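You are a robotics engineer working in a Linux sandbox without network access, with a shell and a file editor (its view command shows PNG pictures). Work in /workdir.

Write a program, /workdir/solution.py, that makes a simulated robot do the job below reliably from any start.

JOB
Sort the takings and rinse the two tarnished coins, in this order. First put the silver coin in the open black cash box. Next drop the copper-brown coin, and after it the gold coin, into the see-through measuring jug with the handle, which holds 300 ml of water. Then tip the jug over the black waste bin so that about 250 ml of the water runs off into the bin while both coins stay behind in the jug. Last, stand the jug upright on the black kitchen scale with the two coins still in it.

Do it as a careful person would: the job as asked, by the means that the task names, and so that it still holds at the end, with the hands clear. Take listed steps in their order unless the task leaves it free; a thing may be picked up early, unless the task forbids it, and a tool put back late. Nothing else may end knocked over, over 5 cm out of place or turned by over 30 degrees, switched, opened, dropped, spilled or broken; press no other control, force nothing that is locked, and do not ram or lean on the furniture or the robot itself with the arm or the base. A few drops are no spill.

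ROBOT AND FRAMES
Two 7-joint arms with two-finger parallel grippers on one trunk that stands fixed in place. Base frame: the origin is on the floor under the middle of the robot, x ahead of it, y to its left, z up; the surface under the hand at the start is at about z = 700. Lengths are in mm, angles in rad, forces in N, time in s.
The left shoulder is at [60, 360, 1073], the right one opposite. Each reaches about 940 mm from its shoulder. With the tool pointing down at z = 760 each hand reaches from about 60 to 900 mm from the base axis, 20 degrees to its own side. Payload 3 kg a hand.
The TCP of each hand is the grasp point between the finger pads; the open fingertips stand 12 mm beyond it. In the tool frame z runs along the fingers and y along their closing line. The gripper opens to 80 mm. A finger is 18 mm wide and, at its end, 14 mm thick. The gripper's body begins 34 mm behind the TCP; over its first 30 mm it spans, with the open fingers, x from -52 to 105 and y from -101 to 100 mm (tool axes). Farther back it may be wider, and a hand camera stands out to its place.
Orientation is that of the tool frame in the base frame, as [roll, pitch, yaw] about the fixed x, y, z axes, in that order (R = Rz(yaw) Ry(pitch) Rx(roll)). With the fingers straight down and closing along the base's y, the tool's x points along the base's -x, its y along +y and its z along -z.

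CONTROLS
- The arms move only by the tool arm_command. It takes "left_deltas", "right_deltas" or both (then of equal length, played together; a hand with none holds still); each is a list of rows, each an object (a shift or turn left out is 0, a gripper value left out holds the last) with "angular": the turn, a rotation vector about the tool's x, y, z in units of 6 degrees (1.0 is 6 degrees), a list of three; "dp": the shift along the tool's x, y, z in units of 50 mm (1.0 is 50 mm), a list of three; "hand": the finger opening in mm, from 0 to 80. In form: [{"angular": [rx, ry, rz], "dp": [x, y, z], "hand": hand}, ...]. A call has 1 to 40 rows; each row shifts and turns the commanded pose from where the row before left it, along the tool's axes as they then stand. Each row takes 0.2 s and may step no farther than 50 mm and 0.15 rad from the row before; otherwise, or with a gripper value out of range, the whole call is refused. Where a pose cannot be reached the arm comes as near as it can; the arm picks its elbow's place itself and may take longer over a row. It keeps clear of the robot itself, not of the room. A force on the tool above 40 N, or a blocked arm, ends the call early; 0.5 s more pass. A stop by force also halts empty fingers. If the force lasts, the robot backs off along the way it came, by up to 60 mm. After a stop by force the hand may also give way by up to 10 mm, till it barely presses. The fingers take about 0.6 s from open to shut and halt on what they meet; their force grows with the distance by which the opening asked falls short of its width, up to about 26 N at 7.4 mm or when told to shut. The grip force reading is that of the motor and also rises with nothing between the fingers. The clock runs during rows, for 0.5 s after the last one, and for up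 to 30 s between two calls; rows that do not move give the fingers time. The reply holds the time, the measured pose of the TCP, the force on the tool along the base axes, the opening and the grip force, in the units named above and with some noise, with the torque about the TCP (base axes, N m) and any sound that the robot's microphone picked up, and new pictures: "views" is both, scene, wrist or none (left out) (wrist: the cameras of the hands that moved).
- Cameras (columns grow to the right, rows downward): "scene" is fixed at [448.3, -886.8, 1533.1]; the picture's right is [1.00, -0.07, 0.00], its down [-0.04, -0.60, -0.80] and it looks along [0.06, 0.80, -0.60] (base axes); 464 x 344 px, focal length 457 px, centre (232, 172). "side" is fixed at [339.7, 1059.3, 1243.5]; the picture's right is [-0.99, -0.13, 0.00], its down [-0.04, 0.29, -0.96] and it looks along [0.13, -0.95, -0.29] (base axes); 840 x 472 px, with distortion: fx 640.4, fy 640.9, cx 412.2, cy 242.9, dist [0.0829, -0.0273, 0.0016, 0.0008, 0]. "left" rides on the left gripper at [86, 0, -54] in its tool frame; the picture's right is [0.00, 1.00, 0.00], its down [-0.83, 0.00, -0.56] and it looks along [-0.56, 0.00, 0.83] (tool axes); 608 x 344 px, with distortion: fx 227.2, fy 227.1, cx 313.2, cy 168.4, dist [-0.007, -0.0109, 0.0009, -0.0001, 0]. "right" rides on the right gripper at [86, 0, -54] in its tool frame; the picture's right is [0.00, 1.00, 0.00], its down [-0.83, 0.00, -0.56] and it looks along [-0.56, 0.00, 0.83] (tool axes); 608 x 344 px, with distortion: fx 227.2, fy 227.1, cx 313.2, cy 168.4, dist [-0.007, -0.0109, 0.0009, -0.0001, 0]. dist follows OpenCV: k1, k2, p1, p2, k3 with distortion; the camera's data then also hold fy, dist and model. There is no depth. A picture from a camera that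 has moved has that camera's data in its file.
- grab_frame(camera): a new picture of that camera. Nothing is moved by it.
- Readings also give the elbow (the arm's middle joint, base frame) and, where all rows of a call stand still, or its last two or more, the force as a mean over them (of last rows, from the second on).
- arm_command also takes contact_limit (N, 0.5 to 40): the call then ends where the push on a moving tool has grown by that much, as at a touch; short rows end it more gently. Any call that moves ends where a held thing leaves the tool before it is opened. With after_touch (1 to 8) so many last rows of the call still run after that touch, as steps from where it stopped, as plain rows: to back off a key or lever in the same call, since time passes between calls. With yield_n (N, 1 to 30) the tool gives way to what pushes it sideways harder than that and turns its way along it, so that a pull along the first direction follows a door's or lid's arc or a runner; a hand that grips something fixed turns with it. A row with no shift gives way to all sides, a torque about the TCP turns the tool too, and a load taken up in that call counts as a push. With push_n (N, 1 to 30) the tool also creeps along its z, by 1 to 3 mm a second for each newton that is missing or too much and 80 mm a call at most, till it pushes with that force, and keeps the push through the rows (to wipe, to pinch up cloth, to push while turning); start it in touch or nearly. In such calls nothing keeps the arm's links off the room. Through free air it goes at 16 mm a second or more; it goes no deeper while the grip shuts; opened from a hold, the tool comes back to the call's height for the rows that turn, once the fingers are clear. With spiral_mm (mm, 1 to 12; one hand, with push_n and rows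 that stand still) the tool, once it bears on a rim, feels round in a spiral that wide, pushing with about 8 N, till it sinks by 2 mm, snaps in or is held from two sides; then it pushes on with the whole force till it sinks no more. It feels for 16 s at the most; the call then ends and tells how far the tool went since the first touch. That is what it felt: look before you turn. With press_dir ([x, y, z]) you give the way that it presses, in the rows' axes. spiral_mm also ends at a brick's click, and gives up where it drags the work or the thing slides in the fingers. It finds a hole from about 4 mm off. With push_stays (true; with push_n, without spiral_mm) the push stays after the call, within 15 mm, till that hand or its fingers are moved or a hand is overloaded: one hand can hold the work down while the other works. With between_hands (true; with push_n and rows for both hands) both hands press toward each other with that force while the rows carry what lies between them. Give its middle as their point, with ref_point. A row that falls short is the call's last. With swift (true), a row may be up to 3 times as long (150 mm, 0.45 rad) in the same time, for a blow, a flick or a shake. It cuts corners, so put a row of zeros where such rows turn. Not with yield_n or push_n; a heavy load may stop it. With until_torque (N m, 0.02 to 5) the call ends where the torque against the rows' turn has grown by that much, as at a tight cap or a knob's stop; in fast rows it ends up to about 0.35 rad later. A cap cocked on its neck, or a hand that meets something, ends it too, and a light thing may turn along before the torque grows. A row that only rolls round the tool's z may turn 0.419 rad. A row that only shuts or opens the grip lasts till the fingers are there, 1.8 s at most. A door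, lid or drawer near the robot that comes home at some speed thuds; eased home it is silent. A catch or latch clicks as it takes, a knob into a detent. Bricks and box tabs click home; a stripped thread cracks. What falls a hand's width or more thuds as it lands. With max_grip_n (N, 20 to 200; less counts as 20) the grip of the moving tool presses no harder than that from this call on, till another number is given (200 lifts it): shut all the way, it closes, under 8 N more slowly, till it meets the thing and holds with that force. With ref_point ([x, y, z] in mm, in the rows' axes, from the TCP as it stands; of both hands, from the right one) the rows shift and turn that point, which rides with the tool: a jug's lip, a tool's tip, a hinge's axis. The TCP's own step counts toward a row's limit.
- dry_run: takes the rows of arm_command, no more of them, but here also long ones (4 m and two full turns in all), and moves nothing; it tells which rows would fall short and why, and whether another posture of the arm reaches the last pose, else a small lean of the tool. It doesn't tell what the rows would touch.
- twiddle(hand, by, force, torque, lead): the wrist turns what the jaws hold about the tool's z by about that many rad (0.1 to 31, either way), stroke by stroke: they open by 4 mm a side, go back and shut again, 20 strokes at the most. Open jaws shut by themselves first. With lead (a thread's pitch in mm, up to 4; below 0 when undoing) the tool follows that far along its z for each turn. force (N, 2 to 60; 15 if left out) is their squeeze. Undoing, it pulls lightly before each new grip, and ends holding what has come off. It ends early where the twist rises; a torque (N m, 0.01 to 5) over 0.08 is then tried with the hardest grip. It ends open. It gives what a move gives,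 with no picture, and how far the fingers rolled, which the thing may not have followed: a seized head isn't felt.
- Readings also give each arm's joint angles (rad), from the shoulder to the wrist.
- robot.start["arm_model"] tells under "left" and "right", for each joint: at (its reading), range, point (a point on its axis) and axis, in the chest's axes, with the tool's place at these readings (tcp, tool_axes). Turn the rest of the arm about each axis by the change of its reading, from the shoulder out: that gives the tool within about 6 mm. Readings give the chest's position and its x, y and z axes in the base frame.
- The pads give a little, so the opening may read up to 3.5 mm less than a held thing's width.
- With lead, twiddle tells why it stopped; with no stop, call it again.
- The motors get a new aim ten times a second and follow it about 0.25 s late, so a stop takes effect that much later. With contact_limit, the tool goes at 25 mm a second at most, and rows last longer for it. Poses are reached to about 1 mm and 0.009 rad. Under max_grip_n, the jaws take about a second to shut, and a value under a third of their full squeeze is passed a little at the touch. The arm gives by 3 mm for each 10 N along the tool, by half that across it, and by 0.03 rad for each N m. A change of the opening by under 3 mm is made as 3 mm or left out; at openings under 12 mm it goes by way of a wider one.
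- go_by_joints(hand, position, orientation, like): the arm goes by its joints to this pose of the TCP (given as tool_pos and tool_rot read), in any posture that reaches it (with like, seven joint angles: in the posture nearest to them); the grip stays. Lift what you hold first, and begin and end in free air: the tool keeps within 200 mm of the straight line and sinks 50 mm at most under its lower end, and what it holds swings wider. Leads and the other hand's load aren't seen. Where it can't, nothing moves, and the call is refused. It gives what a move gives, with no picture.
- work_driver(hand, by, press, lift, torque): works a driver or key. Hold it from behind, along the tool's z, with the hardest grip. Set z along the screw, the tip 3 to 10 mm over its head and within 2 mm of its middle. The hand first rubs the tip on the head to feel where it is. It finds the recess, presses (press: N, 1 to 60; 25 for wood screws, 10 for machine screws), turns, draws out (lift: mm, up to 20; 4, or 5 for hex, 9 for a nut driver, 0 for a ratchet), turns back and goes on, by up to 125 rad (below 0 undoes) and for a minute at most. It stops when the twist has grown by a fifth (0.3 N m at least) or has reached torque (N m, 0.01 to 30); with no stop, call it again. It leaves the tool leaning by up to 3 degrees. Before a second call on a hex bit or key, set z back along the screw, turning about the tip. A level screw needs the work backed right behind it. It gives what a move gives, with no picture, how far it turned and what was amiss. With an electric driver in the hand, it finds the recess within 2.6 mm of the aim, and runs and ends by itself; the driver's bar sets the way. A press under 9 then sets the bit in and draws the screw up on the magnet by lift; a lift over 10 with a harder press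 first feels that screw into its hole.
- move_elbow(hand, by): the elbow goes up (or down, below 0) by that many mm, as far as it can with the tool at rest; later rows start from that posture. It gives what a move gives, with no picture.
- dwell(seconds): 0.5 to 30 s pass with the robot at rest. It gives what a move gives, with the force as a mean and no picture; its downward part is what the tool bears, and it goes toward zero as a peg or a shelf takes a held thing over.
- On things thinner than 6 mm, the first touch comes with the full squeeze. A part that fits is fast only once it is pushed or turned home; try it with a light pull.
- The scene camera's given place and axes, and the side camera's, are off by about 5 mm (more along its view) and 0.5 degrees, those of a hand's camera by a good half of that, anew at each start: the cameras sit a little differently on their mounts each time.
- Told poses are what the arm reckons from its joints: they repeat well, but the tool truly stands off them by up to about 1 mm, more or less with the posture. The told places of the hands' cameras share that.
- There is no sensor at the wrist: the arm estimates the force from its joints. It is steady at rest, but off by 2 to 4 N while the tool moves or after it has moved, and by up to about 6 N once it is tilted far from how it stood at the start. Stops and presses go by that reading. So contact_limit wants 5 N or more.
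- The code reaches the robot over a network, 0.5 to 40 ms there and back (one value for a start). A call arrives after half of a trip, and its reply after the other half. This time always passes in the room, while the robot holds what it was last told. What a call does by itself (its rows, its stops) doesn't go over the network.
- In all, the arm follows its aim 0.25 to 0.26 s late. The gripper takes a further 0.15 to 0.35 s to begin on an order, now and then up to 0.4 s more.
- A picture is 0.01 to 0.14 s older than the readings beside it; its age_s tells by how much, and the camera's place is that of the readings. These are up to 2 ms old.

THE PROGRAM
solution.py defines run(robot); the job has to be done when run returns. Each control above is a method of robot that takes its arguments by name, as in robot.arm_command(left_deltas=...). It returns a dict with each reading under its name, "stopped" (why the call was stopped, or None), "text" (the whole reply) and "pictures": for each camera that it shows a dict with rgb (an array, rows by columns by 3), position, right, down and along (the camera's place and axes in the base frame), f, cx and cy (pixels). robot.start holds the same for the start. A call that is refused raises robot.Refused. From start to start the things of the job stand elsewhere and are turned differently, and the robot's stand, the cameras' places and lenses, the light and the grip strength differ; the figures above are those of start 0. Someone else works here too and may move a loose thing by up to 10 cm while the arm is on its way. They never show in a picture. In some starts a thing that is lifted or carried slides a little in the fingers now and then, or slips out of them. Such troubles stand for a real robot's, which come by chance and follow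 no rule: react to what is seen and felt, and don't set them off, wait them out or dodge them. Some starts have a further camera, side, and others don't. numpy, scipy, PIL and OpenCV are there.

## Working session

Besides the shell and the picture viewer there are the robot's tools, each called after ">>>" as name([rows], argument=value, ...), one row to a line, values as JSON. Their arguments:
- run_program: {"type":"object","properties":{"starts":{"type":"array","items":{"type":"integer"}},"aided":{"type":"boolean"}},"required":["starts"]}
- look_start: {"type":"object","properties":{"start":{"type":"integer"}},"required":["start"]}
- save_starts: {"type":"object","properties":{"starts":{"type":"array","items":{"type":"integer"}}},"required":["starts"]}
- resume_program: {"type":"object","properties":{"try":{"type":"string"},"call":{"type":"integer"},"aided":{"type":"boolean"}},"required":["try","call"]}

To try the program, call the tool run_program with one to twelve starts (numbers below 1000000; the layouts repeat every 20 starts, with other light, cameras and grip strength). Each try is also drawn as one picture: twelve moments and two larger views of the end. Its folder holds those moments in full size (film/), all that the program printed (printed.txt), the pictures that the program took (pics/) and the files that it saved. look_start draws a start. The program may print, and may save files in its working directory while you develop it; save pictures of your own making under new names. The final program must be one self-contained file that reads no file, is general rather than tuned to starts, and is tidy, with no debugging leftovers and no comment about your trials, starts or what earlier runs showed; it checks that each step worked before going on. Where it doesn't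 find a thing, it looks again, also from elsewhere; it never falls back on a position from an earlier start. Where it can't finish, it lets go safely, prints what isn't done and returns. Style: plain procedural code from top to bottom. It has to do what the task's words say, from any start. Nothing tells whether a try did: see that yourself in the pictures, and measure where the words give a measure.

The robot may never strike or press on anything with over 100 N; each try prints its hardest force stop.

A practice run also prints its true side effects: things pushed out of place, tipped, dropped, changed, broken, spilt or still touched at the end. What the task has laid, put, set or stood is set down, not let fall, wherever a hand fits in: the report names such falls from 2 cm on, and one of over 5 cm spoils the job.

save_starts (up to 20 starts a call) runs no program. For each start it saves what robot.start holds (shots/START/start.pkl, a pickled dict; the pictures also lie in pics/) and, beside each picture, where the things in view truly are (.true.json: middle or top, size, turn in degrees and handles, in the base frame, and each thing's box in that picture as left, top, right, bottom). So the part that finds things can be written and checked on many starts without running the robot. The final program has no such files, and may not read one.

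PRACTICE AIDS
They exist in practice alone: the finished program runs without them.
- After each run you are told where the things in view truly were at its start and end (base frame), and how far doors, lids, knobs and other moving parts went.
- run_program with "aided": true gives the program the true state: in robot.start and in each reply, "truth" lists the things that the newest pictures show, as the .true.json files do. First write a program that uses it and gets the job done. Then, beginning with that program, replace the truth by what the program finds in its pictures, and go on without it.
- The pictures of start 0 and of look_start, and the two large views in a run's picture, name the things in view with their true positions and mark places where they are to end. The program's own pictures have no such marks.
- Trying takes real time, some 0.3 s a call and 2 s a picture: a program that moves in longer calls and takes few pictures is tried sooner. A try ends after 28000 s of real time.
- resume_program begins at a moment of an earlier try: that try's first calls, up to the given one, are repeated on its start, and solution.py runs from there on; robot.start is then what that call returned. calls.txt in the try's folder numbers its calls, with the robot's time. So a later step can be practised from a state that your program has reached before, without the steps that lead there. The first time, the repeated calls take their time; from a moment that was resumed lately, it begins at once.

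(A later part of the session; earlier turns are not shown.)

```bash
cd /workdir/dev; cat p4_plan.py; cat hook_log.py hook_sight.py sumr.py mkres.sh sl.py
```

```text
# ---------------------------------------------------------------- planning

# How far above the place of release a coin is brought before it is lowered.
HOVER = {"box": 56.0, "jug": 110.0}


def toward_shoulder(w, hand, place):
    return heading(bearing(w["arm"][hand]["shoulder"] - place))


def merits(w, hand, paths, balls, ignore, wanted_gap=25.0):
    return merit(*rate_paths(w, hand, paths, balls, ignore)[1:], wanted_gap)


def best_of(options, values):
    return values.max(), options[np.argmax(values)]


def pinch_pose(point, yaw, lean):
    """The fingertips on the ground at both sides of a coin, which lies by their lowest edge if they lean."""
    slant = abs(lean)
    ahead = 12 * np.sin(slant) - 9 * np.cos(slant) + np.interp(slant, [0, 0.1, 0.17, 0.35], [9, 4.5, 2, 0.3])
    depth = 12 * np.cos(slant) + 9 * np.sin(slant)
    return point + depth * UP - np.sign(lean) * ahead * heading(yaw), tool_down(yaw, lean)


def press_pose(point, yaw, lean, roll):
    """The shut fingers with their lowest corner on top of a coin."""
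    R = tool_down(yaw, lean) @ about("x", roll)
    corner = np.append(np.clip(-R[2, :2] / 0.1, -1, 1) * (8, 12), 12)
    return point + 2 * UP - R @ corner, R


def release_pose(w, vessel, spot, yaw, lean):
    """The tool with a coin just over the cash box's floor, the hand clear of its rim, or in the mouth of the jug."""
    place = w["things"][vessel]
    pose = pinch_pose(at_height(place, BENCH) + about("z", place[2]) @ [*spot, 0], yaw, lean)
    return raised(pose, 12 if vessel == "box" else JUG_HEIGHT - 24)


def plan_release(w, hand, name, vessel):
    """Where and how to let go of a coin: (merit, (spot, yaw, lean))."""
    along = w["things"][vessel][2]
    if vessel == "box":
        spots = [(x, y) for x in (0, -35, 35, -70, 70) for y in (0, -16, -32)]
        options = [(spot, along + yaw, 0) for spot in spots for yaw in turns(12)]
        costs = [np.hypot(spot[0], spot[1] + 20) / 400 + 0.1 * abs(np.cos(yaw - along)) for spot, yaw, _ in options]
    else:
        aside = 10 if name == "gold" else -10
        options = [(aside * heading(yaw - along)[:2], yaw, lean) for yaw in turns(24) for lean in (0, 0.2, -0.2)]
        costs = [abs(lean) for _, _, lean in options]
    poses = [release_pose(w, vessel, *option) for option in options]
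    paths = [[raised(pose, HOVER[vessel]), raised(pose, 30), pose] for pose in poses]
    costs += np.array([moved_by(w["things"][name], at_height(p, 0)) / 1500 for p, _ in poses])
    ignore = ("tray",) if vessel == "box" else ("jug",)
    return best_of(options, merits(w, hand, paths, hand_balls(34), ignore) - costs + min(costs))


def coin_merits(w, name, paths, width):
    """For each hand, the merit of each path at a coin; below -9 where it cannot be followed."""
    ratings = [rate_paths(w, hand, paths, hand_balls(width), (name,))[1:] for hand in HANDS]
    return np.array([merit(ease, gap, 18.0) - 9 * ((gap < 0) | (ease < -0.1)) for ease, gap in ratings])


def plan_pinch(w, name, vessel):
    """How to take a coin with the most room, in a hand that reaches its vessel: (merit, hand, (yaw, lean))."""
    options = list(product(turns(48), (0, 0.1, -0.1, 0.17, -0.17, 0.26, -0.26, 0.38, -0.38)))
    poses = [pinch_pose(thing_frame(w, name)[0], *option) for option in options]
    paths = [[backed_off(pose, back) for back in (130, 80, 35, 0)] for pose in poses]
    values = coin_merits(w, name, paths, COIN_OPENING) - [1.6 * abs(lean) for _, lean in options]
    side = np.argmax(values.max(1) + [0.5 * plan_release(w, hand, name, vessel)[0] for hand in HANDS])
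    value, slant = best_of(options, values[side])
    return value, HANDS[side], slant


def plan_slide(w, name, vessel, least):
    """How to slide a coin to where its pinch has more than the least merit: (hand, (yaw, lean, roll), goal) or None."""
    start = thing_frame(w, name)[0]
    goals = level_grid(start, 100, 20, start[2]).reshape(-1, 3)
    room = things_distance(w, np.linspace(start, goals, 15) + UP, (name,))
    goals = [goal for goal, gap in zip(goals, room.min(0))
             if gap > min(12, room[0, 0] - 1) and inside_bench(w, goal) > 25 and moved_by(start, goal) > 10]
    if not goals:
        return None
    slants = list(product(w["things"]["box"][2] + turns(12), (0, 0.17, -0.17)))
    paths = [[pinch_pose(goal, *slant)] for goal in goals for slant in slants]
    values = coin_merits(w, name, paths, COIN_OPENING).reshape(2, len(goals), -1) - [1.6 * abs(lean) for _, lean in slants]
    releases = np.array([0.5 * plan_release(w, hand, name, vessel)[0] for hand in HANDS])
    values = (values.max(2).T + releases - releases.max()).max(1)
    values = np.where(values > least, values, -9) - [moved_by(start, goal) / 400 for goal in goals]

    slants = product(w["things"]["box"][2] + turns(12), (0, 0.25, -0.25, 0.5, -0.5, -0.75), (0, 0.28, -0.28))
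    options = list(product(np.argsort(-values)[:6], slants))
    poses = [press_pose(start, *slant) for _, slant in options]
    paths = [[backed_off((p + share * (goals[i] - start), R), back)
              for share, back in ((0, 130), (0, 40), (0, 0), (1, 0), (0.75, 33), (0.5, 65))]
             for (p, R), (i, _) in zip(poses, options)]
    totals = coin_merits(w, name, paths, 0) + [values[i] - 0.4 * np.hypot(*slant[1:]) for i, slant in options]
    side = np.argmax(totals.max(1))
    total, (i, slant) = best_of(options, totals[side])
    return (HANDS[side], slant, goals[i]) if total > -9 else None


def holding(grip, base, turn):
    """The tool's pose that puts the jug's base and axes there; a grip is the tool's pose in the jug's frame."""
    return base + turn @ grip[0], turn @ grip[1]


def pour_frame(w, hand, way, tilt):
    """The jug's base and axes at a tilt: its foot above the bin's rim, its lip over the bin once water can run."""
    yaw, short = way
    turn = about("z", yaw) @ about("y", -tilt)
    short *= 1 + 3.0 * max(0.0, 1 - tilt / np.radians(50))
    height = BENCH + BIN_HEIGHT + 29 + max(0.0, -(turn @ ([-50, 0, 0] - JUG_LIP))[2])
    lip = at_height(w["things"]["bin"], height) + short * toward_shoulder(w, hand, w["things"]["bin"])
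    return lip + 10 * heading(yaw) - turn @ JUG_LIP, turn


def plan_pour(w, hand, grip):
    """How to tip the jug over the bin: (merit, (the handle's yaw, the stream's way short of the middle))."""
    options = [(yaw, short) for yaw in turns(24) for short in (0, 20, 40, 55, 68, 80)]
    tilts = np.radians([0, 25, 50, 60, 70, 80])
    paths = [[holding(grip, *pour_frame(w, hand, way, tilt)) for tilt in tilts] for way in options]
    costs = [(short / 100) ** 2 for _, short in options]
    return best_of(options, merits(w, hand, paths, hand_balls(50, grip), ("jug",), 20.0) - costs)


def standing_merits(w, hand, grip, stands):
    """The merit of taking or leaving the jug at each (base, yaw)."""
    poses = [holding(grip, base, about("z", yaw)) for base, yaw in stands]
    paths = [[raised(pose, 70), pose, backed_off(pose, 70)] for pose in poses]
    return merits(w, hand, paths, hand_balls(JUG_OPENING), ("jug",))


def plan_weighing(w, hand, grip):
    """How to stand the jug on the scale: (merit, (base, yaw))."""
    pan = at_height(w["things"]["scale"], BENCH + SCALE_HEIGHT)
    stands = [(pan + short * toward_shoulder(w, hand, pan), yaw) for yaw in turns(36) for short in (0, 8, 16)]
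    costs = [(np.linalg.norm(base - pan) / 30) ** 2 for base, _ in stands]
    return best_of(stands, standing_merits(w, hand, grip, stands) - costs)


def plan_grips(w, to_pour):
    """Each way to hold the jug, one finger inside the rim and one outside the handle, with its merit for the rest."""
    plans = []
    for hand in HANDS:
        for lean in (0, 0.09, 0.17, 0.24):
            for side in (1, -1):
                grip = JUG_GRIP, about("y", lean) @ tool_down(side * np.pi / 2)
                value = plan_weighing(w, hand, grip)[0]
                if to_pour:
                    value = max(value, -REGRIP_COST) + plan_pour(w, hand, grip)[0]
                plans.append((value - 1.5 * lean, hand, grip))
    return sorted(plans, key=lambda plan: -plan[0])


def plan_shift(w, name):
    """A free place for the jug a little way off, where it is no longer in the way of this coin."""
    places = w["things"]["jug"] + np.vstack([ring(60, 0), ring(100, 0)])
    room = np.min([things_distance(w, places * [1, 1, 0] + UP * (BENCH + z), ("jug", name)) for z in (1, 140)], 0)
    values = [min(gap, 90) + min(inside_bench(w, place), 90) + min(np.linalg.norm((place - w["things"][name])[:2]), 150) / 2
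              - moved_by(w["things"]["jug"], place) / 5 for place, gap in zip(places, room)]
    return places[np.argmax(values)]


def plan_restand(w, held, wanted):
    """How to stand the jug back on the bench so that another grip can take it: (merit, (base, yaw))."""
    stands = [(thing_frame(w, "jug")[0], w["things"]["jug"][2] + yaw) for yaw in turns(36)]
    costs = [0.05 * abs(wrap(yaw - w["things"]["jug"][2])) for _, yaw in stands]
    return best_of(stands, standing_merits(w, *held, stands) + standing_merits(w, *wanted, stands) - costs)




# ======================= DEV LOGGING
import pickle
DEV = {'truth': {}, 'raw': {}, 'log': [], 'txt': open('trace.txt', 'w'), 'n': 0}
def T(*a):
    print(*a, file=DEV['txt'], flush=True)
def note_truth(reply, w):
    tr = reply.get('truth')
    if not tr: return
    tr = tr['things'] if isinstance(tr, dict) else tr
    for t in tr:
        n = t['name']; yaw = np.radians(t.get('yaw', 0)); k = None
        if n == 'coin':
            k = {21: 'silver', 26: 'copper', 23: 'gold'}[int(round(max(t['size'][:2])))]; v = np.array([*t['centre'][:2], 0.])
        elif n == 'measuring jug':
            k = 'jug'; v = np.array([t['centre'][0] - 14.2 * np.cos(yaw), t['centre'][1] - 14.2 * np.sin(yaw), yaw])
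        elif n == 'waste bin': k = 'bin'; v = np.array([*t['centre'][:2], 0.])
        elif n == 'cash box': k = 'box'; v = np.array([*t['centre'][:2], yaw])
        elif n == 'kitchen scale pan': k = 'scale'; v = np.array([*t['top'][:2], yaw])
        if k:
            old = DEV['truth'].get(k)
            if old is not None and np.linalg.norm(old[:2] - v[:2]) > 2.5:
                T('   TRUTH', k, 'moved', np.round(old[:2]), '->', np.round(v[:2]), t.get('centre'), t.get('yaw'), t.get('tilt'))
            DEV['truth'][k] = v; DEV['raw'][k] = dict(t, when=w['now']['time_s'])
_call = call
def call(w, control, **arguments):
    reply = _call(w, control, **arguments)
    note_truth(reply, w); DEV['n'] += 1
    if control != 'grab_frame':
        import inspect
        who = '<'.join(f.function for f in inspect.stack(0)[1:5])
        h = arguments.get('hand') or next((k[:-7] for k in arguments if k.endswith('_deltas')), None)
        n = w['now']
        if h: T(DEV['n'], n['time_s'], who, h, len(arguments.get(h + '_deltas', [])), n[h + '_tool_pos'], n[h + '_tool_rot'], 'F', n[h + '_ft_force'], 'w', n[h + '_grip_width'], 'q', np.round(n[h + '_joint angles'], 2).tolist(), reply['stopped'] or '', [l for l in reply['text'].split('\n') if 'sound' in l.lower()] or '')
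    return reply
def log_look(w, tag, hand, name, pictures, result=None):
    pics = {c: dict(p, rgb=cv2.imencode('.png', p['rgb'])[1]) for c, p in pictures.items()}
    now = {k: v for k, v in w['now'].items() if k not in ('pictures', 'text', 'truth')}
    state = {k: v for k, v in w.items() if k not in ('robot', 'now')}
    with open('looks.pkl', 'ab') as f:
        pickle.dump(dict(tag=tag, hand=hand, name=name, pictures=pics, now=now, state=state, truth=DEV['truth'], raw=DEV['raw'], result=result), f)


# ======================= DEV SIGHT HOOKS
import inspect
def take_views(w, cameras):
    pics = {c: call(w, 'grab_frame', camera=c)['pictures'][c] for c in cameras}
    fr = inspect.stack(0)[1].frame
    log_look(w, fr.f_code.co_name, fr.f_locals.get('hand') or inspect.stack(0)[2].frame.f_locals.get('hand'), fr.f_locals.get('name'), pics)
    return [make_view(w, c, p) for c, p in pics.items()]
def err(w, n):
    t = DEV['truth'].get(n)
    if t is None or n not in w['things']: return n + '?'
    p = w['things'][n]; e = np.linalg.norm(p[:2] - t[:2]); y = 0 if n in COIN_WIDTH or n == 'bin' else np.degrees(wrap(p[2] - t[2]))
    return '%s e%.1f y%.0f%s' % (n, e, y, ' BAD' if e > 15 or abs(y) > 10 else '')
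_find_all, _check_place, _check_grip, _coin_arrived = find_all, check_place, check_grip, coin_arrived
def find_all(w, views):
    r = _find_all(w, views); T('  SURVEY missing', r, [err(w, n) for n in w['things']], {n: np.round(p, 2).tolist() for n, p in w['things'].items()}); return r
def check_place(w, name, *a):
    r = _check_place(w, name, *a); T('  check', name, round(r, 1), err(w, name), '' if name in COIN_WIDTH else np.round(w['last'], 2)); return r
def check_grip(w):
    r = _check_grip(w); t = DEV['raw'].get('jug')
    if r:
        base, axes = jug_frame(w)
        T('  grip', np.round(w['held'][1][0] - JUG_GRIP, 1), 'centre', np.round(base + axes @ [14.2, 0, 72.5]), 'yaw %.0f tilt %.1f' % (np.degrees(bearing(axes[:, 0])), np.degrees(np.arccos(min(1, axes[2, 2])))), 'true', t and (t['centre'], t['yaw'], t['tilt']))
    else: T('  grip LOST')
    return r
def coin_arrived(w, hand, name, vessel, released):
    n0 = DEV['n']; r = _coin_arrived(w, hand, name, vessel, released); t = DEV['raw'].get(name)
    T('  arrived', name, 'released', released, '->', r, 'calls', DEV['n'] - n0, t and t['centre'], '' if r else err(w, name)); return r
_plan_pinch = plan_pinch
def plan_pinch(w, name, vessel):
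    r = _plan_pinch(w, name, vessel); T('  PINCH', name, np.round(w['things'][name]), round(r[0], 2), r[1], np.round(r[2], 2)); return r
import sys,re,glob,os
for d in sorted(glob.glob(f'/workdir/runs/{sys.argv[1]}_*'),key=lambda d:int(d.split('start')[1])):
    L=[l.strip() for l in open(d+'/trace.txt')] if os.path.exists(d+'/trace.txt') else []
    P=[l.strip()[:110] for l in open(d+'/printed.txt')]
    last=[l for l in L if l[:1].isdigit()]
    print('==',d.split('/')[-1],'done',sum(l.startswith('Done') for l in P),'calls/time',last[-1].split()[:2] if last else '', [l for l in P if not l.startswith('Done')][-4:])
    for l in L:
        if 'left the tool' in l or ('stopped' in l and 'touch_down' not in l) or 'sound' in l.lower() or 'go_by' in l: print('   ',l[:110],'|',l[l.rfind('] ',0,l.find('stopped') if 'stopped' in l else None)+1:][:100])
        elif l.startswith('check') and (float(l.split()[2])>8 or 'BAD' in l): print('   ',l)
        elif l.startswith('arrived') and ('False' in l or 'calls 1 ' not in l): print('   ',l)
        elif l.startswith('SURVEY') and ('BAD' in l or 'missing []' not in l): print('   ',l[:200])
        elif l.startswith('grip LOST'): print('   ',l)
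        elif l.startswith('grip'):
            v=[float(x) for x in re.findall(r'-?\d+\.?\d*',l)]
            if sum(a*a for a in v[:3])**.5>6: print('   ',l)
#!/bin/bash
# mkres.sh "python code run on w before the first survey" [nsteps to skip] [last step]
cd /workdir/dev; ./build.sh log
cat >> ../solution.py <<EOF

_survey = survey
def survey(w):
    if not DEV.get('began'):
        DEV['began'] = 1
        steps = inspect.stack(0)[1].frame.f_locals['steps']
        steps[:] = steps[${2:-0}:${3:-5}]
        $1
    _survey(w)
_slide_coin = slide_coin
def slide_coin(w, name, hand, slant, goal):
    T('  SLIDE', name, hand, slant, w['things'][name], goal); _slide_coin(w, name, hand, slant, goal); T('  SLID to', w['things'][name])
EOF
import sys,time,glob,os; sys.path.insert(0,'/workdir/dev')
from lk import *
from mont import mont
for f in ('p1_head.py','p2_motion.py','p3_sight.py','p4_plan.py','p5_job.py'): exec(compile(open('/workdir/dev/'+f).read(),f,'exec'))
RUNS=sorted(p.split('/')[-2] for p in glob.glob('/workdir/runs/*/looks.pkl'))
NEW=[r for r in RUNS if r>='011']
def st(L):
    w=state(L); w.setdefault('pad_errors',{h:[] for h in HANDS}); w.setdefault('coins',[c for c in COIN_WIDTH if c in w['things']])
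    w.setdefault('scene_error',(np.zeros(3),np.eye(3))); w.setdefault('held',None); w.setdefault('coin',None)
    return w
def views(L,only=None,w=None):
    w=w or st(L)
    return [make_view(w,c,p) for c,p in pics(L).items() if c!='side' and (only is None or c in only)]
def draw(v,items,s=1,gamma=0.8,mask=True):
    im=np.clip((v['rgb'][:,:,::-1]/255)**gamma*255,0,255)
    if mask: im=im*(0.6+0.4*v['free'][...,None])
    im=cv2.resize(np.uint8(im),None,fx=s,fy=s,interpolation=cv2.INTER_CUBIC)
    for parts,frame,col in items:
        vv=dict(v,free=np.ones_like(v['free']))
        _,px,n=outline(vv,parts,frame,4)
        for p,q in zip(px,n):
            cv2.circle(im,np.int32(np.round((p+0.5)*s-0.5)),1 if s>1.5 else 0,col,-1)
    return im
def crop(v,im,X,half,s):
    c=np.int32(project(v,np.array(X,float))[0]*s); h=int(half*s)
    im=cv2.copyMakeBorder(im,h,h,h,h,cv2.BORDER_CONSTANT); c=np.clip(c,0,np.array(im.shape[1::-1])-2*h)
    return im[c[1]:c[1]+2*h,c[0]:c[0]+2*h]
np.set_printoptions(precision=2,suppress=True,linewidth=200)
```

```bash
cd /workdir/dev; python3 sumr.py 020; ls ../runs/020_start78; grep -n "PINCH\|touch_down\|check \|SURVEY" ../runs/020_start78/trace.txt | cut -c1-230 | head -70
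```

```text
== 020_start77 done 5 calls/time ['179', '274.0'] ['Held up: there is no clear way for the jug.']
    check gold 91.8 gold e0.5 y0
== 020_start78 done 5 calls/time ['496', '649.5'] ['Held up: the copper is not where it was.', 'Held up: the copper coin could not be picked up.']
    446 563.0 move<deliver_coin<move_coin<run right 5 [517.6, -39.3, 860.7] [-3.142, 0.004, -1.304] F [0.6, -2.2,  |  stopped in row 5 (right hand): the held thing left the tool; the commanded pose is now the measured
    arrived gold released False -> True calls 6 [523.0, -32.0, 706.0]
== 020_start82 done 5 calls/time ['147', '212.6'] []
    52 75.8 move<reach<deliver_coin<move_coin right 12 [418.9, 52.6, 925.9] [3.14, 0.098, -3.14] F [0.1, -0.7, -1. |  stopped in row 7 (right hand): the held thing left the tool; the commanded pose is now the measured
    arrived copper released False -> False calls 3 [415.0, 53.0, 746.0] copper e36.4 y0 BAD
    check copper 1.3 copper e37.3 y0 BAD
    check copper 0.5 copper e37.7 y0 BAD
    70 96.2 move<reach<deliver_coin<move_coin right 11 [529.1, 50.6, 941.1] [-3.142, 0.028, 2.874] F [-1.0, -1.7,  |  stopped in row 11 (right hand): the held thing left the tool; the commanded pose is now the measure
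    arrived copper released False -> True calls 5 [563.0, 56.0, 705.0]
== 020_start84 done 5 calls/time ['193', '315.1'] ['Held up: the jug slipped out of the fingers.']
    53 78.2 move<pick_up_coin<move_coin<run right 4 [332.9, 38.5, 749.0] [3.135, -0.003, 1.044] F [0.5, -0.9, 1.4] |  stopped in row 3 (right hand): the held thing left the tool; the commanded pose is now the measured
    arrived copper released False -> False calls 3 [332.0, 39.0, 701.0] copper e1.5 y0
    70 110.6 move<reach<deliver_coin<move_coin right 30 [423.4, 60.3, 891.0] [-3.142, 0.002, -0.558] F [0.8, -0.9, |  stopped in row 13 (right hand): the held thing left the tool; the commanded pose is now the measure
    arrived copper released False -> False calls 3 [415.0, 59.0, 701.0] copper e0.3 y0
    89 136.8 move<reach<deliver_coin<move_coin right 13 [558.0, 93.4, 942.1] [-3.14, 0.0, -2.873] F [0.1, -0.9, 0. |  stopped in row 13 (right hand): the held thing left the tool; the commanded pose is now the measure
    arrived copper released False -> True calls 5 [555.0, 92.0, 705.0]
    133 205.2 move<reach<carry_jug<bring_over_bin left 27 [547.3, 166.7, 917.8] [3.135, 0.002, 1.108] F [-2.2, 0.5 |  stopped in row 6 (left hand): the held thing left the tool; the commanded pose is now the measured 
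    grip [-11.8  -0.    0.4] centre [593. 144. 874.] yaw 153 tilt 1.7 true ([528.0, 201.0, 773.0], 94.0, 1)
    grip LOST
== 020_start86 done 5 calls/time ['136', '221.5'] []
    grip [ 0.5 -0.   6.4] centre [827.  41. 851.] yaw 110 tilt 0.2 true ([826.0, 42.0, 851.0], 116.0, 0)
== 020_start90 done 5 calls/time ['195', '313.5'] []
    33 50.2 move<deliver_coin<move_coin<run right 23 [560.4, -288.6, 940.5] [-3.136, 0.002, -1.115] F [-1.6, -0.4, |  stopped in row 3 (right hand): the held thing left the tool; the commanded pose is now the measured
    arrived silver released False -> False calls 3 [541.0, -279.0, 701.0] silver e1.8 y0
    66 108.7 move<reach<deliver_coin<move_coin right 14 [512.5, -332.9, 779.7] [3.14, -0.003, -2.768] F [-0.9, 1.7 |  stopped in row 6 (right hand): the held thing left the tool; the commanded pose is now the measured
    arrived silver released False -> False calls 3 [481.0, -302.0, 746.0] silver e29.7 y0 BAD
    check silver 2.8 silver e26.9 y0 BAD
    check silver 0.5 silver e27.3 y0 BAD
calls.txt
film
film.png
looks.pkl
pics
printed.txt
solution.py
trace.txt
7:  SURVEY missing [] ['bin e1.5 y0', 'jug e0.7 y0', 'scale e1.9 y-0', 'box e0.8 y-0', 'copper e1.0 y0', 'silver e1.8 y0', 'gold e3.5 y0'] {'bin': [510.71, 351.33, 0.0], 'jug': [520.6, -50.47, -1.57], 'scale': [779.63, 80.98, -1.5
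8:  PINCH silver [ 396. -129.    0.] -0.23 right [ 0.65 -0.1 ]
11:  check jug 1.7 jug e0.6 y-0 [377.79   0.79]
13:  check silver 0.6 silver e1.3 y0 
15:  check silver 0.5 silver e1.0 y0 
19:26 38.3 move<touch_down<touch_coin<pick_up_coin right 11 [394.8, -130.7, 713.3] [3.14, -0.103, -2.489] F [-0.4, -1.8, 0.9] w 42.0 q [0.42, 0.53, 0.1, 2.53, -0.35, 0.19, 0.22] stopped in row 7 (right hand): the force on the tool
26:  check box 0.0 box e0.8 y-0 [675.9    0.74]
33:  PINCH copper [ 392. -189.    0.] 0.0 left [0. 0.]
37:  check jug 4.0 jug e1.4 y3 [509.95   0.79]
39:  check copper 1.5 copper e1.4 y0 
51:  SURVEY missing [] ['bin e2.3 y0', 'jug e1.8 y-0', 'scale e1.8 y-0', 'box e1.5 y-0', 'copper e1.5 y0', 'gold e1.6 y0'] {'bin': [510.6, 352.18, 0.0], 'jug': [521.44, -49.75, -1.57], 'scale': [779.16, 81.35, 4.71], 'box': [673.0
52:  PINCH copper [ 412. -270.    0.] 0.0 left [0. 0.]
59:  check jug 0.9 jug e2.4 y0 [423.37   0.74]
61:  check copper 4.0 copper e2.5 y0 
63:  check copper 0.5 copper e2.4 y0 
66:79 127.7 move<touch_down<touch_coin<pick_up_coin left 11 [415.7, -270.3, 713.7] [3.14, -0.002, -3.138] F [0.1, 0.6, 0.1] w 42.0 q [1.05, 1.08, 0.0, 1.33, -0.0, 0.74, 1.06] stopped in row 7 (left hand): the force on the tool cha
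68:  PINCH copper [ 415. -270.    0.] 0.0 left [0. 0.]
70:  check jug 0.4 jug e2.6 y0 [426.43   0.76]
72:  check copper 0.0 copper e2.4 y0 
74:  check copper 0.5 copper e1.9 y0 
78:92 140.9 move<touch_down<touch_coin<pick_up_coin left 11 [415.1, -270.0, 713.5] [3.138, 0.003, -3.14] F [0.2, -0.3, -0.7] w 42.0 q [1.05, 1.08, 0.0, 1.33, -0.01, 0.74, 1.07] stopped in row 7 (left hand): the force on the tool c
80:  PINCH copper [ 415. -270.    0.] 0.0 left [0. 0.]
82:  check jug 0.4 jug e2.6 y0 [425.66   0.74]
84:  check copper 0.7 copper e2.6 y0 
86:  check copper 1.0 copper e1.6 y0 
90:105 153.8 move<touch_down<touch_coin<pick_up_coin left 11 [414.7, -270.3, 713.7] [3.138, 0.004, -3.14] F [1.4, 1.7, 0.5] w 42.0 q [1.05, 1.08, 0.01, 1.33, -0.02, 0.74, 1.07] stopped in row 8 (left hand): the force on the tool c
92:  PINCH copper [ 415. -270.    0.] 0.0 left [0. 0.]
94:  check jug 0.4 jug e2.9 y0 [421.03   0.75]
96:  check copper 0.7 copper e2.2 y0 
98:  check copper 0.5 copper e2.3 y0 
102:118 166.3 move<touch_down<touch_coin<pick_up_coin left 11 [415.0, -271.3, 713.6] [-3.136, 0.0, -3.14] F [-0.2, 0.4, 2.0] w 42.0 q [1.04, 1.08, 0.02, 1.34, -0.02, 0.73, 1.07] stopped in row 7 (left hand): the force on the tool 
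104:  PINCH copper [ 415. -271.    0.] 0.0 left [0. 0.]
107:  check jug 0.8 jug e2.7 y0 [409.02   0.67]
109:  check copper 0.0 copper e2.3 y0 
111:  check copper 0.0 copper e2.3 y0 
114:131 185.2 move<touch_down<touch_coin<slide_coin left 11 [415.1, -271.0, 715.6] [3.14, -0.002, 2.841] F [-0.9, -1.0, 1.6] w 0.0 q [1.01, 1.08, 0.06, 1.33, -0.08, 0.74, 0.8] stopped in row 8 (left hand): the force on the tool ch
118:  PINCH copper [ 415. -290.    0.] 0.0 left [0. 0.]
121:  check jug 0.7 jug e2.4 y0 [388.13   0.74]
123:  check copper 0.9 copper e2.1 y0 
125:  check copper 0.5 copper e1.6 y0 
127:144 201.2 move<touch_down<touch_coin<pick_up_coin left 11 [415.8, -289.7, 713.7] [-3.14, 0.005, -3.141] F [-0.1, -0.9, 1.4] w 41.6 q [1.06, 1.13, 0.02, 1.22, -0.03, 0.78, 1.09] stopped in row 8 (left hand): the force on the to
129:  PINCH copper [ 415. -290.    0.] 0.0 left [0. 0.]
131:  check jug 0.2 jug e2.6 y0 [384.57   0.73]
133:  check copper 0.0 copper e1.6 y0 
135:  check copper 1.1 copper e2.8 y0 
137:155 212.9 move<touch_down<touch_coin<pick_up_coin left 10 [416.6, -290.8, 713.6] [-3.141, -0.002, 3.142] F [0.3, 0.1, -1.3] w 41.6 q [1.05, 1.14, 0.03, 1.2, -0.03, 0.8, 1.08] stopped in row 8 (left hand): the force on the tool
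139:  PINCH copper [ 416. -290.    0.] 0.0 left [0. 0.]
141:  check jug 0.4 jug e2.9 y1 [381.31   0.73]
143:  check copper 0.7 copper e2.5 y0 
145:  check copper 0.5 copper e2.1 y0 
147:166 224.1 move<touch_down<touch_coin<pick_up_coin left 11 [416.0, -289.4, 713.7] [-3.142, -0.002, 3.141] F [-0.5, -0.3, -0.6] w 41.6 q [1.05, 1.14, 0.03, 1.21, -0.03, 0.79, 1.08] stopped in row 8 (left hand): the force on the 
149:  PINCH copper [ 416. -290.    0.] 0.0 left [0. 0.]
151:  check jug 0.2 jug e2.8 y1 [383.6    0.73]
153:  check copper 0.0 copper e2.1 y0 
155:  check copper 0.0 copper e2.1 y0 
159:179 236.9 move<touch_down<touch_coin<pick_up_coin left 11 [415.0, -289.5, 713.8] [3.142, -0.002, 3.141] F [-0.8, 0.5, 1.2] w 41.6 q [1.05, 1.14, 0.03, 1.22, -0.04, 0.79, 1.09] stopped in row 8 (left hand): the force on the too
161:  PINCH copper [ 416. -290.    0.] 0.0 left [0. 0.]
164:  check jug 2.3 jug e3.8 y-0 [356.29   0.69]
166:  check copper 0.0 copper e2.1 y0 
168:  check copper 0.5 copper e2.2 y0 
170:191 253.5 move<touch_down<touch_coin<slide_coin left 11 [416.3, -290.6, 715.7] [3.142, 0.0, 2.838] F [-0.8, -0.4, 0.2] w 0.0 q [1.01, 1.14, 0.08, 1.21, -0.1, 0.8, 0.81] stopped in row 8 (left hand): the force on the tool chang
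174:  PINCH copper [ 416. -269.    0.] 0.0 left [0. 0.]
177:  check jug 1.8 jug e2.9 y0 [419.07   0.74]
179:  check copper 0.9 copper e1.5 y0 
181:  check copper 0.7 copper e1.1 y0 
185:206 270.0 move<touch_down<touch_coin<pick_up_coin left 11 [415.7, -270.5, 713.5] [3.14, 0.002, 3.14] F [1.3, 0.8, 1.5] w 42.2 q [1.03, 1.08, 0.03, 1.33, -0.04, 0.74, 1.08] stopped in row 7 (left hand): the force on the tool ch
187:  PINCH copper [ 416. -270.    0.] 0.0 left [0. 0.]
189:  check jug 0.5 jug e2.7 y0 [422.96   0.76]
191:  check copper 0.7 copper e1.7 y0 
193:  check copper 0.5 copper e1.3 y0 
```

```bash
cd /workdir/dev; cat > i1.py <<'EOF'
import glob,re,numpy as np
from scipy.spatial.transform import Rotation
out=[]
for f in sorted(glob.glob('/workdir/runs/*/trace.txt')):
    L=open(f).read().split('\n')
    for i,l in enumerate(L):
        if 'touch_down<touch_coin<pick_up' in l or 'touch_down<pick_up' in l:
            m=re.findall(r'\[([^\]]*)\]',l)
            p=np.array(eval(m[0])); R=Rotation.from_euler('xyz',eval(m[1])).as_matrix()
            s=np.arccos(-R[2,2]); d=12*np.cos(s)+9*np.sin(s)
            nxt=L[i+1]
            wn=re.search(r' w (\S+)',nxt)
            out.append((p[2]-700-d,f.split('/')[-2],l.split()[3],p[:2],round(s,2),'stopped' in l,nxt.split()[2][:20] if len(nxt.split())>2 else '',wn and wn.group(1)))
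z=np.array([o[0] for o in out])
print(len(z)); print(np.histogram(z,bins=np.arange(-8,8,0.5)))
for o in sorted(out,key=lambda o:o[0]):
    if (o[0]>0.9 or o[0]<-1.5) and '020_start78' not in o[1]: print(round(o[0],1),o[1:])
EOF
python3 i1.py; sed -n 33,52p ../runs/020_start78/trace.txt | cut -c1-250
```

```text
164
(array([ 0,  0,  0,  0,  0,  0,  0,  0,  0,  0,  0,  0,  0,  0,  0, 14, 86,
       32,  9, 15,  0,  0,  0,  1,  0,  0,  0,  0,  4,  3,  0]), array([-8. , -7.5, -7. , -6.5, -6. , -5.5, -5. , -4.5, -4. , -3.5, -3. ,
       -2.5, -2. , -1.5, -1. , -0.5,  0. ,  0.5,  1. ,  1.5,  2. ,  2.5,
        3. ,  3.5,  4. ,  4.5,  5. ,  5.5,  6. ,  6.5,  7. ,  7.5]))
0.9 ('019_start76', 'left', array([393.3, -38.9]), np.float64(0.01), True, 'set_opening<pick_up_', '23.8')
1.0 ('019_start75', 'left', array([357.4,  -3.1]), np.float64(0.0), True, 'set_opening<pick_up_', '24.4')
1.0 ('016_start44', 'left', array([639.3, 351.8]), np.float64(0.0), True, 'set_opening<pick_up_', '22.0')
1.0 ('019_start74', 'right', array([ 465.9, -194.9]), np.float64(0.0), True, 'set_opening<pick_up_', '19.8')
1.0 ('009_start1', 'left', array([321.6, -39. ]), np.float64(0.0), True, 'set_opening<pick_up_', '24.3')
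1.0 ('019_start80', 'right', array([404.5, 150.7]), np.float64(0.0), True, 'set_opening<pick_up_', '21.8')
1.0 ('019_start76', 'right', array([466.7,  48.5]), np.float64(0.0), True, 'set_opening<pick_up_', '19.9')
1.0 ('019_start78', 'left', array([ 394. , -188.8]), np.float64(0.0), True, 'set_opening<pick_up_', '24.4')
1.0 ('011_start44', 'right', array([448.7, 166.3]), np.float64(0.01), True, 'set_opening<pick_up_', '20.2')
1.1 ('019_start75', 'left', array([640.1, 278.5]), np.float64(0.0), True, 'set_opening<pick_up_', '22.0')
3.8 ('014_start50', 'right', array([ 715.7, -325.6]), np.float64(0.17), True, 'set_opening<pick_up_', '19.3')
6.1 ('009_start2', 'right', array([ 585.4, -246.6]), np.float64(0.01), True, 'move<pick_up_coin<mo', '41.9')
6.2 ('009_start2', 'right', array([ 585.8, -246.3]), np.float64(0.01), True, 'move<pick_up_coin<mo', '41.9')
6.3 ('009_start2', 'right', array([ 584.7, -247. ]), np.float64(0.01), True, 'move<pick_up_coin<mo', '41.9')
6.4 ('009_start2', 'right', array([ 584.8, -247. ]), np.float64(0.0), True, 'move<pick_up_coin<mo', '41.9')
6.5 ('009_start2', 'right', array([ 584.8, -246.5]), np.float64(0.01), True, 'move<pick_up_coin<mo', '41.9')
6.6 ('009_start2', 'right', array([ 584.6, -246.7]), np.float64(0.0), True, 'move<pick_up_coin<mo', '41.9')
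6.7 ('009_start2', 'right', array([ 584.9, -246.6]), np.float64(0.0), True, 'move<pick_up_coin<mo', '41.9')
  PINCH copper [ 392. -189.    0.] 0.0 left [0. 0.]
40 60.4 move<reach<travel<park right 13 [519.5, -562.0, 1279.4] [-3.14, 0.353, -1.889] F [-0.8, -0.4, -0.1] w 32.4 q [-0.45, -0.13, -0.1, 1.7, 0.33, 1.65, -1.78]  
41 61.9 set_opening<touch_coin<pick_up_coin<move_coin left 1 [519.4, 559.3, 1278.2] [3.14, 0.356, 1.892] F [-0.5, -0.7, 0.3] w 42.0 q [-0.12, -0.14, -0.39, 1.71, 0.3, 1.63, -1.75]  
42 67.0 move<reach<travel<touch_coin left 21 [391.5, -189.6, 842.0] [-3.141, -0.002, 3.142] F [-0.2, 0.3, 1.1] w 42.0 q [0.47, 0.7, 0.61, 1.83, -0.55, 0.78, 1.36]  
  check jug 4.0 jug e1.4 y3 [509.95   0.79]
46 68.7 move<reach<touch_coin<pick_up_coin left 1 [392.1, -188.5, 842.8] [-3.141, -0.002, 3.14] F [-0.7, -0.5, 1.4] w 42.0 q [0.47, 0.7, 0.61, 1.83, -0.55, 0.78, 1.36]  
  check copper 1.5 copper e1.4 y0 
   TRUTH copper moved [ 392. -188.] -> [ 407. -247.] [407.0, -247.0, 701.0] -117.0 0
48 70.9 move<reach<touch_coin<pick_up_coin left 6 [394.0, -189.0, 739.0] [-3.14, 0.004, 3.14] F [-0.3, -1.2, 1.2] w 42.0 q [0.57, 0.9, 0.48, 1.76, -0.64, 0.64, 1.41]  
   TRUTH copper moved [ 407. -247.] -> [ 408. -250.] [408.0, -250.0, 701.0] -117.0 0
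   TRUTH copper moved [ 408. -250.] -> [ 413. -270.] [413.0, -270.0, 701.0] -117.0 0
50 72.8 set_opening<survey<run<<module> left 1 [394.2, -188.8, 739.1] [-3.14, 0.004, 3.14] F [-0.5, -1.1, 1.1] w 80.0 q [0.57, 0.9, 0.48, 1.76, -0.64, 0.64, 1.41]  
51 74.1 set_opening<survey<run<<module> right 1 [519.9, -561.8, 1279.0] [-3.14, 0.353, -1.889] F [-0.3, -0.8, -1.1] w 79.6 q [-0.44, -0.13, -0.1, 1.7, 0.33, 1.65, -1.78]  
55 78.3 move<reach<travel<survey left 15 [418.5, 170.2, 1200.6] [-3.142, -0.248, -3.035] F [-0.2, 0.6, -0.5] w 80.0 q [-0.23, -0.41, 0.53, 2.06, 0.29, 1.68, 0.34]  
57 80.7 move<reach<travel<survey left 7 [650.7, 198.9, 1179.4] [3.14, -0.222, 3.086] F [-0.9, -0.2, -0.3] w 80.0 q [-0.18, 0.38, 0.56, 1.3, -0.13, 1.73, 0.31]  
59 84.8 move<reach<travel<park left 11 [518.9, 558.5, 1280.1] [3.136, 0.351, 1.891] F [0.0, -0.1, 0.0] w 80.0 q [-0.6, -0.14, 0.04, 1.7, 0.35, 1.65, -1.79]  
60 88.1 move<reach<travel<survey right 12 [419.5, -169.8, 1200.6] [3.142, -0.25, 3.04] F [0.7, -0.1, 1.3] w 79.6 q [-0.45, -0.47, 0.7, 2.05, 0.36, 1.71, 0.26]  
62 90.4 move<reach<travel<survey right 7 [650.5, -199.9, 1179.0] [-3.14, -0.22, -3.089] F [0.3, 0.0, 1.2] w 79.6 q [-0.34, 0.43, 0.78, 1.3, -0.22, 1.74, 0.36]  
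  SURVEY missing [] ['bin e2.3 y0', 'jug e1.8 y-0', 'scale e1.8 y-0', 'box e1.5 y-0', 'copper e1.5 y0', 'gold e1.6 y0'] {'bin': [510.6, 352.18, 0.0], 'jug': [521.44, -49.75, -1.57], 'scale': [779.16, 81.35, 4.71], 'box': [673.03, -303.86, -0.3], 'cop
  PINCH copper [ 412. -270.    0.] 0.0 left [0. 0.]
```

```bash
cd /workdir/dev; grep -n "left the tool" ../runs/020_start84/trace.txt | tail -1; awk 'NR>=128 && NR<=175' ../runs/020_start84/trace.txt | cut -c1-260; grep -h "left the tool" ../runs/*/trace.txt | grep -v coin | cut -c1-200
```

```text
130:133 205.2 move<reach<carry_jug<bring_over_bin left 27 [547.3, 166.7, 917.8] [3.135, 0.002, 1.108] F [-2.2, 0.5, -1.0] w 24.5 q [0.34, 0.16, 0.04, 2.31, -0.0, 0.67, -1.65] stopped in row 6 (left hand): the held thing left the tool; the commanded pose is now the measured one 
   TRUTH jug moved [567.  97.] -> [527. 183.] [525.0, 197.0, 775.0] 100.0 2
   TRUTH gold moved [574. 110.] -> [534. 189.] [534.0, 189.0, 707.0] 41.0 3
133 205.2 move<reach<carry_jug<bring_over_bin left 27 [547.3, 166.7, 917.8] [3.135, 0.002, 1.108] F [-2.2, 0.5, -1.0] w 24.5 q [0.34, 0.16, 0.04, 2.31, -0.0, 0.67, -1.65] stopped in row 6 (left hand): the held thing left the tool; the commanded pose is now the
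   TRUTH copper moved [513. 209.] -> [517. 214.] [517.0, 214.0, 713.0] -48.0 30
   TRUTH jug moved [527. 183.] -> [529. 187.] [528.0, 201.0, 773.0] 94.0 1
   TRUTH gold moved [534. 189.] -> [536. 192.] [536.0, 192.0, 706.0] 38.0 1
  grip [-11.8  -0.    0.4] centre [593. 144. 874.] yaw 153 tilt 1.7 true ([528.0, 201.0, 773.0], 94.0, 1)
   TRUTH copper moved [517. 214.] -> [525. 221.] [525.0, 221.0, 705.0] -70.0 0
   TRUTH jug moved [529. 187.] -> [510. 194.] [518.0, 206.0, 772.0] 55.0 0
   TRUTH gold moved [536. 192.] -> [534. 197.] [534.0, 197.0, 705.0] -17.0 0
135 211.6 move<reach<carry_jug<restand_jug left 6 [523.3, 144.8, 858.5] [3.103, -0.004, 0.75] F [0.3, -0.6, 3.7] w 0.0 q [0.34, 0.25, 0.09, 2.39, -0.02, 0.47, -1.94]  
136 213.3 move<check_grip<check_grip<carry_jug left 6 [522.5, 144.6, 918.7] [3.103, -0.004, 0.752] F [1.4, 1.0, -0.7] w 0.0 q [0.33, 0.11, 0.11, 2.38, -0.0, 0.61, -1.96]  
  grip LOST
137 214.6 set_opening<survey<run<<module> left 1 [522.5, 144.6, 919.1] [3.105, -0.004, 0.752] F [0.3, 1.8, -0.7] w 79.4 q [0.33, 0.11, 0.11, 2.38, -0.0, 0.61, -1.96]  
138 215.9 set_opening<survey<run<<module> right 1 [523.7, -560.1, 1279.8] [-3.141, 0.353, -1.885] F [0.2, 0.7, 0.7] w 80.1 q [0.54, -0.22, -0.95, 1.69, 0.17, 1.61, -1.65]  
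142 221.0 move<reach<travel<survey left 19 [421.7, 169.5, 1200.4] [3.141, -0.253, -3.042] F [0.5, 2.1, 0.5] w 79.4 q [0.19, -0.34, 0.2, 2.06, 0.18, 1.64, 0.46]  
144 223.4 move<reach<travel<survey left 7 [649.9, 201.0, 1180.0] [3.14, -0.218, 3.093] F [-0.4, 0.9, 1.6] w 79.4 q [0.14, 0.33, 0.14, 1.31, 0.0, 1.71, 0.23]  
146 226.5 move<reach<travel<park left 11 [520.0, 559.9, 1280.1] [3.142, 0.349, 1.889] F [-0.3, 1.8, 1.4] w 79.4 q [-0.16, -0.14, -0.36, 1.7, 0.3, 1.64, -1.75]  
147 229.9 move<reach<travel<survey right 12 [419.5, -169.8, 1199.4] [-3.136, -0.255, 3.042] F [-0.4, -0.5, 1.8] w 80.1 q [0.34, -0.34, 0.07, 2.06, 0.14, 1.64, 0.5]  
149 232.3 move<reach<travel<survey right 7 [650.5, -201.1, 1181.7] [3.136, -0.215, -3.094] F [0.4, 0.4, -0.2] w 80.1 q [0.25, 0.33, -0.0, 1.31, 0.05, 1.71, 0.2]  
  SURVEY missing [] ['bin e4.0 y0', 'jug e1.5 y-1', 'scale e4.0 y0', 'box e1.9 y0'] {'bin': [854.95, 413.16, 0.0], 'jug': [508.44, 193.88, 0.94], 'scale': [851.95, 33.54, -2.35], 'box': [603.12, -240.58, -0.4]}
151 248.4 move<reach<travel<park right 11 [520.5, -559.9, 1280.7] [-3.14, 0.347, -1.887] F [0.9, -0.9, 2.1] w 80.1 q [-0.01, -0.15, -0.49, 1.7, 0.27, 1.64, -1.74]  
152 249.7 set_opening<take_jug<get_jug<bring_over_bin left 1 [520.0, 559.5, 1279.7] [-3.14, 0.356, 1.89] F [-0.1, 1.3, 1.9] w 75.6 q [-0.16, -0.14, -0.36, 1.7, 0.3, 1.64, -1.75]  
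153 253.0 move<reach<travel<take_jug left 12 [553.8, 258.6, 942.1] [3.14, -0.004, 2.513] F [1.3, 2.7, 1.8] w 75.6 q [0.04, 0.06, 0.17, 2.36, -0.02, 0.72, -0.41]  
154 253.7 move<reach<take_jug<get_jug left 1 [555.2, 256.9, 943.9] [3.14, -0.004, 2.504] F [-0.3, 0.5, 1.0] w 75.6 q [0.04, 0.06, 0.17, 2.35, -0.02, 0.73, -0.42]  
  check jug 3.0 jug e1.5 y0 [670.1    0.82]
156 255.5 move<reach<take_jug<get_jug left 4 [553.7, 257.0, 876.7] [-3.136, 0.002, 2.538] F [-0.1, 1.1, 1.9] w 75.6 q [0.04, 0.2, 0.16, 2.38, -0.05, 0.56, -0.36]  
  check jug 0.7 jug e2.0 y1 [740.47   0.76]
158 256.7 move<reach<take_jug<get_jug left 1 [553.7, 256.8, 871.5] [3.14, 0.007, 2.547] F [-1.3, 0.5, 2.5] w 75.6 q [0.05, 0.21, 0.15, 2.39, -0.06, 0.53, -0.35]  
159 259.9 move<take_jug<get_jug<bring_over_bin left 13 [554.0, 256.6, 814.1] [3.139, -0.005, 2.546] F [-0.8, 0.7, 3.8] w 75.6 q [0.07, 0.36, 0.13, 2.37, -0.12, 0.42, -0.3]  
160 261.7 set_opening<take_jug<get_jug<bring_over_bin left 1 [553.7, 256.8, 814.5] [-3.135, -0.005, 2.545] F [0.2, 0.4, 2.2] w 48.3 q [0.06, 0.36, 0.13, 2.37, -0.1, 0.43, -0.32]  
   TRUTH copper moved [526. 221.] -> [530. 225.] [530.0, 225.0, 711.0] -69.0 3
   TRUTH jug moved [511. 194.] -> [513. 196.] [521.0, 208.0, 778.0] 55.0 3
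   TRUTH gold moved [534. 197.] -> [538. 201.] [538.0, 201.0, 711.0] -16.0 3
161 263.2 move<take_jug<get_jug<bring_over_bin left 5 [554.0, 257.1, 823.9] [3.126, -0.002, 2.543] F [1.4, 0.4, -4.6] w 47.9 q [0.08, 0.33, 0.12, 2.38, -0.13, 0.43, -0.29]  
   TRUTH copper moved [530. 225.] -> [528. 223.] [528.0, 223.0, 749.0] -69.0 2
162 264.8 move<take_jug<get_jug<bring_over_bin left 5 [554.0, 257.2, 860.9] [-3.137, 0.0, 2.543] F [1.7, 2.5, -6.1] w 47.9 q [0.04, 0.24, 0.16, 2.38, -0.06, 0.52, -0.35]  
  grip [-1.3  0.   0.5] centre [519. 206. 817.] yaw 56 tilt 1.4 true ([520.0, 207.0, 816.0], 55.0, 2)
   TRUTH copper moved [528. 223.] -> [724. 514.] [724.0, 514.0, 1002.0] -50.0 1
   TRUTH jug moved [512. 195.] -> [717. 483.] [721.0, 497.0, 1069.0] 75.0 1
   TRUTH gold moved [537. 199.] -> [740. 494.] [740.0, 494.0, 1002.0] 3.0 1
164 269.0 move<reach<carry_jug<bring_over_bin left 16 [736.3, 556.4, 1112.8] [-3.11, 0.004, 2.88] F [-0.1, 0.7, -4.1] w 47.9 q [-0.25, 0.51, -0.05, 1.24, 0.05, 1.4, -0.57]  
  grip [-1.3  0.   0.4] centre [ 720.  496. 1070.] yaw 75 tilt 0.6 true ([721.0, 497.0, 1069.0], 75.0, 1)
  check bin 0.0 bin e4.0 y0 [190.02   0.75]
   TRUTH copper moved [724. 514.] -> [830. 548.] [830.0, 548.0, 1015.0] -18.0 46
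   TRUTH jug moved [717. 483.] -> [835. 515.] [839.0, 529.0, 1094.0] 75.0 46
   TRUTH gold moved [740. 494.] -> [853. 540.] [853.0, 540.0, 1013.0] 10.0 46
168 272.9 move<reach<tip_jug<bring_over_bin left 15 [841.4, 539.8, 1168.8] [2.384, 0.002, 2.884] F [-1.5, -0.6, -6.6] w 47.9 q [0.07, 0.73, -0.28, 0.94, -0.55, 1.23, -0.25]  
162 184.7 move<touch_down<stand_jug<weigh_jug left 18 [796.3, 85.8, 844.3] [-3.122, 0.007, -2.272] F [1.1, -2.3, 0.1] w 4.2 q [0.36, 1.06, -0.01, 1.0, 0.01, 1.06, 1.22] stopped in row 5 (left hand): t
80 82.7 move<reach<travel<let_go_safely right 34 [415.5, 2.3, 879.5] [-3.14, 0.375, 2.986] F [1.6, 0.2, 0.7] w 0.0 q [-0.84, -0.93, 1.83, 2.41, 1.1, 0.59, 0.36] stopped in row 27 (right hand): the hel
111 127.8 move<take_jug<get_jug<pour_off left 7 [657.8, -36.4, 865.7] [-3.14, 0.001, 0.799] F [1.5, 0.3, -2.1] w 0.0 q [-0.0, 0.96, 0.8, 1.44, -0.74, 1.06, -1.39] stopped in row 5 (left hand): the hel
102 148.2 move<reach<carry_jug<bring_over_bin left 28 [784.3, 467.8, 1111.8] [-3.109, 0.005, 2.877] F [-1.7, -0.3, 4.8] w 4.8 q [-0.6, 0.77, 0.79, 1.01, -0.49, 1.54, -0.22] stopped in row 28 (left han
133 205.2 move<reach<carry_jug<bring_over_bin left 27 [547.3, 166.7, 917.8] [3.135, 0.002, 1.108] F [-2.2, 0.5, -1.0] w 24.5 q [0.34, 0.16, 0.04, 2.31, -0.0, 0.67, -1.65] stopped in row 6 (left hand):
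```

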